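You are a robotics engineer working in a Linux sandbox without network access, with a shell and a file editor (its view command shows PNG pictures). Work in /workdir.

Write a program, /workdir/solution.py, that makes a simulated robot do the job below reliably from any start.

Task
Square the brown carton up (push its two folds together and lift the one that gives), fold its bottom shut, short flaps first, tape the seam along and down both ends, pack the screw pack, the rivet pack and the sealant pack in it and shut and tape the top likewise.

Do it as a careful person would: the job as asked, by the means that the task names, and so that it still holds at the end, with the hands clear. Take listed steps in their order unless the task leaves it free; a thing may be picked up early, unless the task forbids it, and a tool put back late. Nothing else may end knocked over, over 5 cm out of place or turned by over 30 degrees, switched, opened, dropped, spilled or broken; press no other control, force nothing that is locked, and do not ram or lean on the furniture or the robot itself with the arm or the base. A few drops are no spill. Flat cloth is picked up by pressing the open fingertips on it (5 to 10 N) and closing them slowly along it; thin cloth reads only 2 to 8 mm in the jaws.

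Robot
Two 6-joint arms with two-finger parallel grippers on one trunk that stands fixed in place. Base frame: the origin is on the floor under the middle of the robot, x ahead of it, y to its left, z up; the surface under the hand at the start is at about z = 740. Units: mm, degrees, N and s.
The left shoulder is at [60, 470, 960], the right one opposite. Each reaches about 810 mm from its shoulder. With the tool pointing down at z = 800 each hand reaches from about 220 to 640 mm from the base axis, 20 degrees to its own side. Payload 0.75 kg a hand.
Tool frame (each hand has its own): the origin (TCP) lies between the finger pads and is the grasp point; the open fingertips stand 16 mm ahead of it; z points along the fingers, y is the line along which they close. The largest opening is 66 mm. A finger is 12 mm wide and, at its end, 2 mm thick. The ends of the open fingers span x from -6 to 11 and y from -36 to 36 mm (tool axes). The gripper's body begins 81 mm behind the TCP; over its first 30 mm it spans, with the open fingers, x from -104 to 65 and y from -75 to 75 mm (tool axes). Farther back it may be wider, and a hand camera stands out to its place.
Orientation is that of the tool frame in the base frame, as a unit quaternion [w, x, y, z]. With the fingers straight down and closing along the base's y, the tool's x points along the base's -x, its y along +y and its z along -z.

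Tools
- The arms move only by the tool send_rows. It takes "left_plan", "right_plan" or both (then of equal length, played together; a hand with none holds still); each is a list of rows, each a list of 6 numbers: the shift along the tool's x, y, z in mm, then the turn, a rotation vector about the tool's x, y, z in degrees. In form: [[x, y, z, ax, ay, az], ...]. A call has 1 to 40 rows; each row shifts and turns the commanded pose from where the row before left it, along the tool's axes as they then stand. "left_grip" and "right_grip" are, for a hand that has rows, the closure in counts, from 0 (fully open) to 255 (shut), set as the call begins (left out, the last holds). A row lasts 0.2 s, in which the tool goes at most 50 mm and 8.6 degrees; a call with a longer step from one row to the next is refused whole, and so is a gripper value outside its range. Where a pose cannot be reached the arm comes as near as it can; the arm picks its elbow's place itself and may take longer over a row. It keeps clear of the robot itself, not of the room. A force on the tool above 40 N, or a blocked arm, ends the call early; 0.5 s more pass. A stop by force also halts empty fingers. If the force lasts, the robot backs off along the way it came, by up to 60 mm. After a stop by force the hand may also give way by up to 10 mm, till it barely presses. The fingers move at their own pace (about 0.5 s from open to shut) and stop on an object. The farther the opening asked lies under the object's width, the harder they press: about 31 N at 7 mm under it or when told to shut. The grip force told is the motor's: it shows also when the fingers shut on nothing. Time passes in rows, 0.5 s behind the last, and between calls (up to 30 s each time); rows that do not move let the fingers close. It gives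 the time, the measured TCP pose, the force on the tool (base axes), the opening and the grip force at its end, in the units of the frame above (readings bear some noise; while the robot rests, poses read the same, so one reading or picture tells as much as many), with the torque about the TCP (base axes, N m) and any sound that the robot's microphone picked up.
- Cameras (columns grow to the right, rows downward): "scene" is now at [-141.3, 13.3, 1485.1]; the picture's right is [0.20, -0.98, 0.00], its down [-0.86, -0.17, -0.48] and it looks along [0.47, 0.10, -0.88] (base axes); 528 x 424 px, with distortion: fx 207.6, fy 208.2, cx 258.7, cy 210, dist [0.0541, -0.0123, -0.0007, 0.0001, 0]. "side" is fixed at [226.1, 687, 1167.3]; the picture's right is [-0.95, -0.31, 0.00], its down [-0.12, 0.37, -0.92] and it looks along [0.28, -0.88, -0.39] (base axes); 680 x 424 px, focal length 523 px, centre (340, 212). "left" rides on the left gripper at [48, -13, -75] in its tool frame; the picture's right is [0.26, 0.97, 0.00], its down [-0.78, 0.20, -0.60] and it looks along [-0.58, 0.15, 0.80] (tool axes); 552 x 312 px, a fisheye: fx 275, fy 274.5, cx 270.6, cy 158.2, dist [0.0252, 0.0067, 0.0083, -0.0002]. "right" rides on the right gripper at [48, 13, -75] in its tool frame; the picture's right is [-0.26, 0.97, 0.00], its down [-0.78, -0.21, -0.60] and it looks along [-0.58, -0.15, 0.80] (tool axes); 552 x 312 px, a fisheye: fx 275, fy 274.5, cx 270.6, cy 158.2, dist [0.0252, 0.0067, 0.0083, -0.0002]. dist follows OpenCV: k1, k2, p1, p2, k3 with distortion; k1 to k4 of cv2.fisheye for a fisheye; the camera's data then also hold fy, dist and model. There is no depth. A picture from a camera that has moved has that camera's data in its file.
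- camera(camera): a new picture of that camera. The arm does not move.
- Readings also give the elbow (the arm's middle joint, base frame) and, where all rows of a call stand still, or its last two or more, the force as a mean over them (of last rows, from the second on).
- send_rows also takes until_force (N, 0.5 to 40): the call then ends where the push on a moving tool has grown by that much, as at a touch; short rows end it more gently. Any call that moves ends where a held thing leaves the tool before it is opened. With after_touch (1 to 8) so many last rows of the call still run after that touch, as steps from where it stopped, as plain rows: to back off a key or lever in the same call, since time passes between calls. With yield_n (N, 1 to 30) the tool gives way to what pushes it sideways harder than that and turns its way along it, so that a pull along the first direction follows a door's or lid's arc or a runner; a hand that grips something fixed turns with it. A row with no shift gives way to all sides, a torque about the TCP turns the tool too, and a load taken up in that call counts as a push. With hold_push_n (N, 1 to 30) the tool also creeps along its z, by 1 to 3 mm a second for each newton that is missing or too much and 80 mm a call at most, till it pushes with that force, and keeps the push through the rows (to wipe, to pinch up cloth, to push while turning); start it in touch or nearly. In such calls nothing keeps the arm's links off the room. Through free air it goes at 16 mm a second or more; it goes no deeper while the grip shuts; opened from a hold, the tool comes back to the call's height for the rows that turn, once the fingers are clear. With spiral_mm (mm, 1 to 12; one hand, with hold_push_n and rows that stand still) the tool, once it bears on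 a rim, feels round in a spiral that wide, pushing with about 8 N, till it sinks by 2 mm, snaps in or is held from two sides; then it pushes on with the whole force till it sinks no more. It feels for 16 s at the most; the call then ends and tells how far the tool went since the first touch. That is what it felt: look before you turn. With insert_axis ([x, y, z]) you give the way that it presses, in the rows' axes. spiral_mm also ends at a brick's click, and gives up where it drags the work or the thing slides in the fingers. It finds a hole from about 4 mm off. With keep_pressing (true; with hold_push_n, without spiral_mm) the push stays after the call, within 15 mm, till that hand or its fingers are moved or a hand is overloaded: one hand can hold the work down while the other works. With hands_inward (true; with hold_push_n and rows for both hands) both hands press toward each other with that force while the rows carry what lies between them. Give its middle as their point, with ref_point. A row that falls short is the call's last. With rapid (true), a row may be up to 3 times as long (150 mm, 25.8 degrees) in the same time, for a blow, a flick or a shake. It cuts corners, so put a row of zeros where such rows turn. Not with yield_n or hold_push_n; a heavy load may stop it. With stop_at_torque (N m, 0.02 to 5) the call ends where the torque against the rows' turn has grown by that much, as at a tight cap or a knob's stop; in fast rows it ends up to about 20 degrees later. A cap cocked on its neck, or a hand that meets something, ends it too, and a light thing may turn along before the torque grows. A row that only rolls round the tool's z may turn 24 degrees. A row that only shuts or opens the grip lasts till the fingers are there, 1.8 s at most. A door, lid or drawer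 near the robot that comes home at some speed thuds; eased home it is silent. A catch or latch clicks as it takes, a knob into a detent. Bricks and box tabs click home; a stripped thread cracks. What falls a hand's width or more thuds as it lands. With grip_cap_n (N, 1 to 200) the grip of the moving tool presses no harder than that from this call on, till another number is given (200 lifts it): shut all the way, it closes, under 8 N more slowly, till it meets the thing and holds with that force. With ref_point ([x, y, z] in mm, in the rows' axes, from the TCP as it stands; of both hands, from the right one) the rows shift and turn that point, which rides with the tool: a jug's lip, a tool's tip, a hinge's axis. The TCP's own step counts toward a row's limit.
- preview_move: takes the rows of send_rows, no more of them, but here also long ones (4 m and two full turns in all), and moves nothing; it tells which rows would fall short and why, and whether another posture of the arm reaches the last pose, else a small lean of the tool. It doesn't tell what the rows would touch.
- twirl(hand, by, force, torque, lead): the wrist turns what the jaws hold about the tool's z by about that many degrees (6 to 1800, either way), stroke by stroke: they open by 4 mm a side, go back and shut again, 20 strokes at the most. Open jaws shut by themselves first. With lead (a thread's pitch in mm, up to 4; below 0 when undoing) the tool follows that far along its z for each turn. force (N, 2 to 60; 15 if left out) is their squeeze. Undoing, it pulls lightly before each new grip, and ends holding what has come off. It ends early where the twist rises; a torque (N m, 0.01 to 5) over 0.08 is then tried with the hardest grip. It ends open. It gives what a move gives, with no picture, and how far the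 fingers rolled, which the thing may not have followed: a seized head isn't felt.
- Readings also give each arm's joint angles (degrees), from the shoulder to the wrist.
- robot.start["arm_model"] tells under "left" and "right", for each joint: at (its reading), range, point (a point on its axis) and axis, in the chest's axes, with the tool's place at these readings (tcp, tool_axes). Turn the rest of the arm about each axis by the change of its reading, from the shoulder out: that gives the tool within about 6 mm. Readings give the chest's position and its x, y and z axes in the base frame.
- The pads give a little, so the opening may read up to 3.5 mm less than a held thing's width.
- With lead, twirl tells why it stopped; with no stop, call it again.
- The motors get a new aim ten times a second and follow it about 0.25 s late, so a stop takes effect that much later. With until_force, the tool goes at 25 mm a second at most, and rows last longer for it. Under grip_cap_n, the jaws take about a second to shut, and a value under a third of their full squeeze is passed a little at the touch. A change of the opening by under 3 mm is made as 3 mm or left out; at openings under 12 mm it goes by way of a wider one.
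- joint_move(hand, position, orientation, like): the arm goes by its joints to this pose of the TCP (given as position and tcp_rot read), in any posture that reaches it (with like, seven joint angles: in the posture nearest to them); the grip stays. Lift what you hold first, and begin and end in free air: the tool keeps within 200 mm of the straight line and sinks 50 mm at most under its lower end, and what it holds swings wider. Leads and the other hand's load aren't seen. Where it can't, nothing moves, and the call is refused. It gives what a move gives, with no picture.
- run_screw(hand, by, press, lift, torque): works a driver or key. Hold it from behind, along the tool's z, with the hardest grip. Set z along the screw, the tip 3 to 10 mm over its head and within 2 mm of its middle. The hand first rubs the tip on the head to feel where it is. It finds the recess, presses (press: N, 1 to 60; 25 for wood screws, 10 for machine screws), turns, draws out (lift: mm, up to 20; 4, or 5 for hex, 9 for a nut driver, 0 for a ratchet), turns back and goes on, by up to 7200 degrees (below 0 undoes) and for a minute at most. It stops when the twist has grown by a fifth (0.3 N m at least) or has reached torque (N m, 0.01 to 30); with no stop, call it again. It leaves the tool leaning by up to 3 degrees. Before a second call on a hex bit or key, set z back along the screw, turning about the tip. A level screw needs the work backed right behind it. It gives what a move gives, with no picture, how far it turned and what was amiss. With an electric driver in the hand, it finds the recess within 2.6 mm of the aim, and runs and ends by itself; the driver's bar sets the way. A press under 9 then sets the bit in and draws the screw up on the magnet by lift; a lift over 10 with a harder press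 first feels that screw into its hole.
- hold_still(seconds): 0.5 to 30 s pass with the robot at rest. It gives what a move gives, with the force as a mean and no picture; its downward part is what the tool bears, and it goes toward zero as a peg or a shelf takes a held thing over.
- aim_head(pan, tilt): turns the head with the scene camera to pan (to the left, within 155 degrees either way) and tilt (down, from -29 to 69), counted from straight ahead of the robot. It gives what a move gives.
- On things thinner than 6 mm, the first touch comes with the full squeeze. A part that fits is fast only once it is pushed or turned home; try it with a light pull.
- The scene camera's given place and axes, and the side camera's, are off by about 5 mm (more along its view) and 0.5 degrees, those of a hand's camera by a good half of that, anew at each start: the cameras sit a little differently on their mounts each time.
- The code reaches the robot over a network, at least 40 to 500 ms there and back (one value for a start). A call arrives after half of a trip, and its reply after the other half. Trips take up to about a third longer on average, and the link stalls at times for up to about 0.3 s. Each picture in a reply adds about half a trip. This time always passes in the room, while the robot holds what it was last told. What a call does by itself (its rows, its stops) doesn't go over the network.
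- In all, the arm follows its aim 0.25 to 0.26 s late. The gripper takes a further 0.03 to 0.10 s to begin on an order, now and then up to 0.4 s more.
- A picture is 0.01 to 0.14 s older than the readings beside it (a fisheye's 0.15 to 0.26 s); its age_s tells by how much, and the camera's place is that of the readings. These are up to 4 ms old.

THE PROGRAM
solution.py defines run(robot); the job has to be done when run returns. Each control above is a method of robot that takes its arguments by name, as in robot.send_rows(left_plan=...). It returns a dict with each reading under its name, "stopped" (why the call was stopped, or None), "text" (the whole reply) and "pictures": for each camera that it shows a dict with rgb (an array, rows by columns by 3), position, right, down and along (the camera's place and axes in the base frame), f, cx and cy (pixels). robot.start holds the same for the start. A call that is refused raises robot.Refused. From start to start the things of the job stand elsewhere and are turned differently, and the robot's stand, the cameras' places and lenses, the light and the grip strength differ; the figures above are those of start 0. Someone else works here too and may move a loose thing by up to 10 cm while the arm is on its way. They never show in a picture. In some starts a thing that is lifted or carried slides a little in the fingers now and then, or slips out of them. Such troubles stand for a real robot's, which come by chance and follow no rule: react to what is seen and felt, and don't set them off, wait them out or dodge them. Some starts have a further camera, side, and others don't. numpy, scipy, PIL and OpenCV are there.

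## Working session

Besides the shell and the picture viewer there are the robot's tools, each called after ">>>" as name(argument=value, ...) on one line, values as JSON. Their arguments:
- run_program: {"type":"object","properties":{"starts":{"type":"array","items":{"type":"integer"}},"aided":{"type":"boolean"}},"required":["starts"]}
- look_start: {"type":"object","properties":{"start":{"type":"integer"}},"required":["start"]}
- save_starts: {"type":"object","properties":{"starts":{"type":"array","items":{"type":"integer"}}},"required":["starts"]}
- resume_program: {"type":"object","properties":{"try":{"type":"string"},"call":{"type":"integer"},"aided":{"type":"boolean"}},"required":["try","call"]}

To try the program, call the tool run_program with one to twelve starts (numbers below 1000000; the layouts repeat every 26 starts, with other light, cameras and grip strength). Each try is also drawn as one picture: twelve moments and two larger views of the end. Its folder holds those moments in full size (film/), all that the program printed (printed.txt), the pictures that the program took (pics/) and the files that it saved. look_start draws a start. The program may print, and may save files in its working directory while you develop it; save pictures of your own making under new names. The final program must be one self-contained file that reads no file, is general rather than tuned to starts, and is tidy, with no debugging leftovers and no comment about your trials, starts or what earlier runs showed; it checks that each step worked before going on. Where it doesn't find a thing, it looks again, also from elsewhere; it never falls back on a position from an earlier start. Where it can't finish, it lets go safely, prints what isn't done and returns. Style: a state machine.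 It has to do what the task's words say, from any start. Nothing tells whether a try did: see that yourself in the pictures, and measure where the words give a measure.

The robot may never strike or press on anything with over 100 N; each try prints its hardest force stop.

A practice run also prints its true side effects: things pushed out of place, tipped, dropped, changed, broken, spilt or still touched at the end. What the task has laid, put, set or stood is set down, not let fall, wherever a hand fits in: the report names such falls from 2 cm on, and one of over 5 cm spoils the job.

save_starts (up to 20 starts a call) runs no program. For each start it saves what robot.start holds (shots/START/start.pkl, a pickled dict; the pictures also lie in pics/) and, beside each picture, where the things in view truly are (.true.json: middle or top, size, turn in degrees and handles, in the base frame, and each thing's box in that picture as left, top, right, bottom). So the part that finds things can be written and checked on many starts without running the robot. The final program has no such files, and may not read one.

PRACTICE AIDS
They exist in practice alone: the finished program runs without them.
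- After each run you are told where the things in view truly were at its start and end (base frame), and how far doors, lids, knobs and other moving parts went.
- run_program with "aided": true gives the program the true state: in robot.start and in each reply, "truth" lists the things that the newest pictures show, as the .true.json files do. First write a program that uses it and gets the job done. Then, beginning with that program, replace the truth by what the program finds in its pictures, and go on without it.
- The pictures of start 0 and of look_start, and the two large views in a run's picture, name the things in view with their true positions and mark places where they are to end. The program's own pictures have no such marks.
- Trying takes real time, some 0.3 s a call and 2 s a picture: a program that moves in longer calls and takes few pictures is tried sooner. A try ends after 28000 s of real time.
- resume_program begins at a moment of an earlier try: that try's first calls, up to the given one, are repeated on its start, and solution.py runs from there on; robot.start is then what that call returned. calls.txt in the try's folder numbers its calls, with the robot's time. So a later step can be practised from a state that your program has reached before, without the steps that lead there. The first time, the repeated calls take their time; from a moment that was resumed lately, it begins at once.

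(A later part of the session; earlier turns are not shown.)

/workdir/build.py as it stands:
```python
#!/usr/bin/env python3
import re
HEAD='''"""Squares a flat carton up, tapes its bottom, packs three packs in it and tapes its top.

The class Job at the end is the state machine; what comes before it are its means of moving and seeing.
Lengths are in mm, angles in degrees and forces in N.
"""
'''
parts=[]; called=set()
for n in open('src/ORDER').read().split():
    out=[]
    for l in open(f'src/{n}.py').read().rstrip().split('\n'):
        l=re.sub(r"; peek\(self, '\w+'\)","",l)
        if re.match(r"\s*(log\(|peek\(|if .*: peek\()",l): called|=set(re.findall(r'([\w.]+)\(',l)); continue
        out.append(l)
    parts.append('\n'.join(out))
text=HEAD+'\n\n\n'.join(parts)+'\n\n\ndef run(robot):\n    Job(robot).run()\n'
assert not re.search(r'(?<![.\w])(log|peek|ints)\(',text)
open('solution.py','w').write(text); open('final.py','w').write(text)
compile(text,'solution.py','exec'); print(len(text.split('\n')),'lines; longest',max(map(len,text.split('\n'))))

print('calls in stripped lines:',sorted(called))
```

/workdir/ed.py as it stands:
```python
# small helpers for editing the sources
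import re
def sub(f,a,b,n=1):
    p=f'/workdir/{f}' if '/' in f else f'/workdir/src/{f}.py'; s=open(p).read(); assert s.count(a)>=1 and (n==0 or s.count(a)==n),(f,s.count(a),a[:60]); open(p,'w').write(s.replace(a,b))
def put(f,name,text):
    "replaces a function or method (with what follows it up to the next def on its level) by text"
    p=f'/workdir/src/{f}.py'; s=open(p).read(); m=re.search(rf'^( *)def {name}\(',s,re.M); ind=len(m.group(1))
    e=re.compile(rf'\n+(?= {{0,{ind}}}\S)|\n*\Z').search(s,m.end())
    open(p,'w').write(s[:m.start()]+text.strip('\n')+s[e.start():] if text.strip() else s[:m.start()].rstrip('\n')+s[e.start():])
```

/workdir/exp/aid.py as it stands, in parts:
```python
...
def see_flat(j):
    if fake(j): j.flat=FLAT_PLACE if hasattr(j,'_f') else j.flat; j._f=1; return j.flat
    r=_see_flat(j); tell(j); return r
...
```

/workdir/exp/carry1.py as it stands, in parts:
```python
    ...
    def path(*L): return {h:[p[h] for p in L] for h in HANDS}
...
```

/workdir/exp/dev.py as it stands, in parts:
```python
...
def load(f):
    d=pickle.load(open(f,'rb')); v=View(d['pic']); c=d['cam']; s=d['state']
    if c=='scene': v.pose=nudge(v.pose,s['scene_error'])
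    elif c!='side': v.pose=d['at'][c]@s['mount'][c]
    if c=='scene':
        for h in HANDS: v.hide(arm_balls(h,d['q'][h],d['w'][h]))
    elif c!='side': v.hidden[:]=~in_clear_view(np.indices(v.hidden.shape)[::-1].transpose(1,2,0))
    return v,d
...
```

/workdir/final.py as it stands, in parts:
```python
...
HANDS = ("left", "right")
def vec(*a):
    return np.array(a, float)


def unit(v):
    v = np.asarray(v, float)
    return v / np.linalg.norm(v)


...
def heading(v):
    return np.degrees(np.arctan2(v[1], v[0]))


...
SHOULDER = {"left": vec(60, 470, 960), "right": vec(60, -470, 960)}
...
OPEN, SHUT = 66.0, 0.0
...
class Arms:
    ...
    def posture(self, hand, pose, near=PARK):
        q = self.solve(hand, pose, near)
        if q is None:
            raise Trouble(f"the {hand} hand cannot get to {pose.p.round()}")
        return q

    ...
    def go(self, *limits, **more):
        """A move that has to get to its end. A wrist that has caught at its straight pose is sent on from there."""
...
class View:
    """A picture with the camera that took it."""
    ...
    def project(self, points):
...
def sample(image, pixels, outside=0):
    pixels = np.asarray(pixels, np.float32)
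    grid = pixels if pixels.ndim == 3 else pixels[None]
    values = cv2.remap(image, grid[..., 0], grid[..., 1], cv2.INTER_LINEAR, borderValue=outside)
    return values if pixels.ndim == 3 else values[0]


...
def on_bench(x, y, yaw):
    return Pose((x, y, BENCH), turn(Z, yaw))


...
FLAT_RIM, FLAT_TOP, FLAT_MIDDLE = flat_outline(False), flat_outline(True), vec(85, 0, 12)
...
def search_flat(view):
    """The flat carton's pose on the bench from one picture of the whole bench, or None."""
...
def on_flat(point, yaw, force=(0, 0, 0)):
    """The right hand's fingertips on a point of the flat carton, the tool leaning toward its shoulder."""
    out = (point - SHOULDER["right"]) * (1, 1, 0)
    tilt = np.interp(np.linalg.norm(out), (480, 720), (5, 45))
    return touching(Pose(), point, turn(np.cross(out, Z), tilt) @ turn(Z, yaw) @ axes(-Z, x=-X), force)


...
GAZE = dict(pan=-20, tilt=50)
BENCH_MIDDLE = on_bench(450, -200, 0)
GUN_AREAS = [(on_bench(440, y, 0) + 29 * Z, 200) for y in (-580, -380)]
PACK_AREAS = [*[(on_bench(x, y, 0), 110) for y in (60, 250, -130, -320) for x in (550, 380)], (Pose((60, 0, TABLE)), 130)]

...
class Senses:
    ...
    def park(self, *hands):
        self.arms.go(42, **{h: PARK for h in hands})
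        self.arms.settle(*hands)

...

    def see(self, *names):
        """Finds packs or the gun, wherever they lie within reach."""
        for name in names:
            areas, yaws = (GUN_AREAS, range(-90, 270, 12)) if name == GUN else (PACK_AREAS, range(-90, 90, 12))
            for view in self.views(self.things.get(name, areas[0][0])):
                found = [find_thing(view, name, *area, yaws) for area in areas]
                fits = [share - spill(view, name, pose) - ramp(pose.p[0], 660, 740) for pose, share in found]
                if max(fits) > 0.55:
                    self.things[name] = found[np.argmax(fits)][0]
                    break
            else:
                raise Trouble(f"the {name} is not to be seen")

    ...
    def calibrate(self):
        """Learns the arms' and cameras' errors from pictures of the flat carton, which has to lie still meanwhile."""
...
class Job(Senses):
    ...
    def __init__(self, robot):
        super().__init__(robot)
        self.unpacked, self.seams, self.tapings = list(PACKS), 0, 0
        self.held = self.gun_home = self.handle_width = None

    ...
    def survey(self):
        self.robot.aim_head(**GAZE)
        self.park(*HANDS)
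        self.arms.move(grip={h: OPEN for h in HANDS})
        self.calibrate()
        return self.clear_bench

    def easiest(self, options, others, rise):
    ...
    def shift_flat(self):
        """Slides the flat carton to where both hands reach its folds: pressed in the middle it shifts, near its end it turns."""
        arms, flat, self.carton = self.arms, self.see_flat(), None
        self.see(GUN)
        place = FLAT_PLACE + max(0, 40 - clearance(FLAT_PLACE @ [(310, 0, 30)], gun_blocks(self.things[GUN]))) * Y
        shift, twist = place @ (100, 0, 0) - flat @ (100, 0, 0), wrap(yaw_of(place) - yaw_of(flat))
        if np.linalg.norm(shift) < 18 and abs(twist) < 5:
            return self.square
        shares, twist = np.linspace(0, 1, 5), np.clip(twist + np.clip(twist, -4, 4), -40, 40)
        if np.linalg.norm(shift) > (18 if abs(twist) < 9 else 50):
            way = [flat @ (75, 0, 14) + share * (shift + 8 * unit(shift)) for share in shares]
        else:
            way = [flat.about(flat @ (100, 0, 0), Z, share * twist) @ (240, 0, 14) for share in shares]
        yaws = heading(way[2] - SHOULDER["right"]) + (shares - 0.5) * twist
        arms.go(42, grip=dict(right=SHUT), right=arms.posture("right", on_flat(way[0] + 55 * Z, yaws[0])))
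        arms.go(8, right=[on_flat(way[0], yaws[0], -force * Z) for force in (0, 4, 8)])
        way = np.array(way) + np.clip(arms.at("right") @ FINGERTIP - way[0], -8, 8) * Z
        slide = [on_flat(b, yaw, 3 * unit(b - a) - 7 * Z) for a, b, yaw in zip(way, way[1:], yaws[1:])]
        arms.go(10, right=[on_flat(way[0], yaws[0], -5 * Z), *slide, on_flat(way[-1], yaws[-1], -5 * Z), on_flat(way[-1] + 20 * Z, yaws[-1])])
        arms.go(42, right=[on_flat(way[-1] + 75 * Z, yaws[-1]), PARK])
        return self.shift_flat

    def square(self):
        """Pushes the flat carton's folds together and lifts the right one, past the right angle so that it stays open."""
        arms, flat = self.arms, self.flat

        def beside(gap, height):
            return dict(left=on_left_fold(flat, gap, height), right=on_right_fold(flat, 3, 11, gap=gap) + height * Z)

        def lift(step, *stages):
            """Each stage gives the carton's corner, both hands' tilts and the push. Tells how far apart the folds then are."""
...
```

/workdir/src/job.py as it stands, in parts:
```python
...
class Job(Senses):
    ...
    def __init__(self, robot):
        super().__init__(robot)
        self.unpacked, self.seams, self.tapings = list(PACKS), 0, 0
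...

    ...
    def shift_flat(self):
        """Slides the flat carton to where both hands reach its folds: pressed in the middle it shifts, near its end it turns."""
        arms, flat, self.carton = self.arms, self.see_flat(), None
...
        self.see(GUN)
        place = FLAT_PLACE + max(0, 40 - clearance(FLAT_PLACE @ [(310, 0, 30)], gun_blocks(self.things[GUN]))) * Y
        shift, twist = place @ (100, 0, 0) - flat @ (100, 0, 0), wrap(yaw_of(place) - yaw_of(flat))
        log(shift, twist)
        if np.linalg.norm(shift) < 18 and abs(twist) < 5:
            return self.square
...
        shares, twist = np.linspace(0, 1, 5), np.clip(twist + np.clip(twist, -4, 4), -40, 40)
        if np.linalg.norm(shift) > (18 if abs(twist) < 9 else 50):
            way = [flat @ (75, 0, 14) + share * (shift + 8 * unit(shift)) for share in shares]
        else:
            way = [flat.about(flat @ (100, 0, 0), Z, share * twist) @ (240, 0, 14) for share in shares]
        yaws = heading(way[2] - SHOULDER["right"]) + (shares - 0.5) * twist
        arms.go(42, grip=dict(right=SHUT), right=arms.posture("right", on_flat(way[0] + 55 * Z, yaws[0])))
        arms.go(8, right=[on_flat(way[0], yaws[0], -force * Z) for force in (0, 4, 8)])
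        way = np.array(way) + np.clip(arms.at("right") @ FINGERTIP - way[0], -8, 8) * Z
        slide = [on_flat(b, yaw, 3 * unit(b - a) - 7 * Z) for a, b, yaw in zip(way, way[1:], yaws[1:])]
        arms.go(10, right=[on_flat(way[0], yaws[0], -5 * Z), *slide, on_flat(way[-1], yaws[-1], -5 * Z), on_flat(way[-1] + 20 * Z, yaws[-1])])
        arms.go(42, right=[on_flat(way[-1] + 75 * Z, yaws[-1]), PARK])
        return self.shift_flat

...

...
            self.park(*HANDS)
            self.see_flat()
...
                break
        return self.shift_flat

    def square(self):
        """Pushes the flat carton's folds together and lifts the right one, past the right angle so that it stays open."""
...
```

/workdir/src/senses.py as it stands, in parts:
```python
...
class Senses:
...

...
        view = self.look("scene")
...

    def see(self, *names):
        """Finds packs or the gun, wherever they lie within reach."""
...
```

View /workdir/v/b.png

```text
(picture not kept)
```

```bash
cd /workdir && python3 - <<'E'
from ed import *
sub('senses','''    def see(self, *names):''','''    def see_cloth(self):
        """Whether cloth, which is more strongly coloured than card, lies against the flat carton's far corner."""
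        view = self.look("scene")
        brown = lambda points: np.median(sample(view.brown, view.project(self.flat @ points)))
        return brown(FAR_CORNER + [(-14, 15, 0), (8, 15, 0), (14, -7, 0)]) > 1.5 * brown(FLAT_TOP.points)

    def see(self, *names):''')
sub('senses','BENCH_MIDDLE = on_bench(450, -200, 0)\n','BENCH_MIDDLE = on_bench(450, -200, 0)\nFAR_CORNER = vec(294, 137, 8)                       # in the flat carton\'s frame\n')
sub('job','self.held = self.gun_home = self.handle_width = None','self.held = self.gun_home = self.handle_width = self.snag = None')
sub('job','''        self.calibrate()
''','''        self.calibrate()
        self.snag = self.flat @ FAR_CORNER
''')
sub('job','''        arms, flat, self.carton = self.arms, self.see_flat(), None
''','''        arms, flat, self.carton = self.arms, self.see_flat(), None
        if self.snag is not None and not self.see_cloth():
            self.snag = None
        if self.snag is not None and np.linalg.norm(flat @ FAR_CORNER - self.snag) > 60:
            return self.unsnag
''')
sub('job','''        shares, twist = np.linspace(0, 1, 5)''','''        if self.snag is not None:
            shift = min(np.linalg.norm(shift), 135) * unit(shift)
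        shares, twist = np.linspace(0, 1, 5)''')
sub('job','''    def square(self):''','''    def unsnag(self):
        """Cloth has come along with the flat carton's corner: the left hand holds the carton while the right one wipes the cloth back."""
        def on(hand, point, force=(0, 0, 0)):
            return on_flat(point, heading(point - SHOULDER[hand]), force, hand)

        arms, snag, self.snag = self.arms, self.snag, None
        for _ in range(2):
            places, back = dict(left=self.flat @ (-98, -108, 10), right=self.flat @ (FAR_CORNER + (20, 25, -4))), snag - self.flat @ FAR_CORNER
            arms.go(42, grip={h: SHUT for h in HANDS}, **{h: arms.posture(h, on(h, place + 65 * Z)) for h, place in places.items()})
            arms.go(8, **{h: [on(h, places[h]), on(h, places[h], -force * Z)] for h, force in zip(HANDS, (14, 8))})
            end = places["right"] + min(0.75 * np.linalg.norm(back), 100) * unit(back)
            arms.go(8, right=[on("right", point, 4 * unit(back) - 8 * Z) for point in (places["right"], end)])
            arms.go(20, left=on("left", places["left"] + 60 * Z), right=[on("right", end), on("right", end + 75 * Z)])
            self.park(*HANDS)
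            self.see_flat()
            if not self.see_cloth():
                break
        return self.shift_flat

    def square(self):''')
E
grep -n "^HANDS" src/*.py; python3 - <<'E'
import sys,json; sys.path.insert(0,'/workdir/exp')
from aid import *
class S(Senses):
    def __init__(s,v): s.v=v
    def look(s,c): return s.v
o=[]
for f in sorted(glob.glob('runs/105*/p0[45]?_scene.pkl'))[::2]+sorted(glob.glob('runs/113*/p*scene.pkl')):
    s=S(View(pickle.load(open(f,'rb'))['pic'])); s.flat=search_flat(s.v); o.append(f.split('start')[1][:8]+':'+str(s.flat and int(s.see_cloth())))
print(*o)
E
./build.py | tail -2 | cut -c1-200; cp -r src src_bak17; cp final.py final_114.py
```

```text
src/base.py:13:HANDS = ("left", "right")
224/p046:0 225/p046:0 226/p046:0 227/p046:0 228/p046:0 229/p046:0 230/p049:0 231/p046:0 232/p046:0 240/p046:1 242/p046:0 31/p046_:1 240/p109:1 240/p114:1 240/p124:1 240/p136:0 240/p145:0
1764 lines; longest 169
calls in stripped lines: ['.mean', '.sum', 'arms.at', 'colours.values', 'covered', 'gain', 'getattr', 'inside', 'int', 'ints', 'log', 'map', 'peek', 'roller_height', 'room', 'self.twist', 'str', 'supp
```

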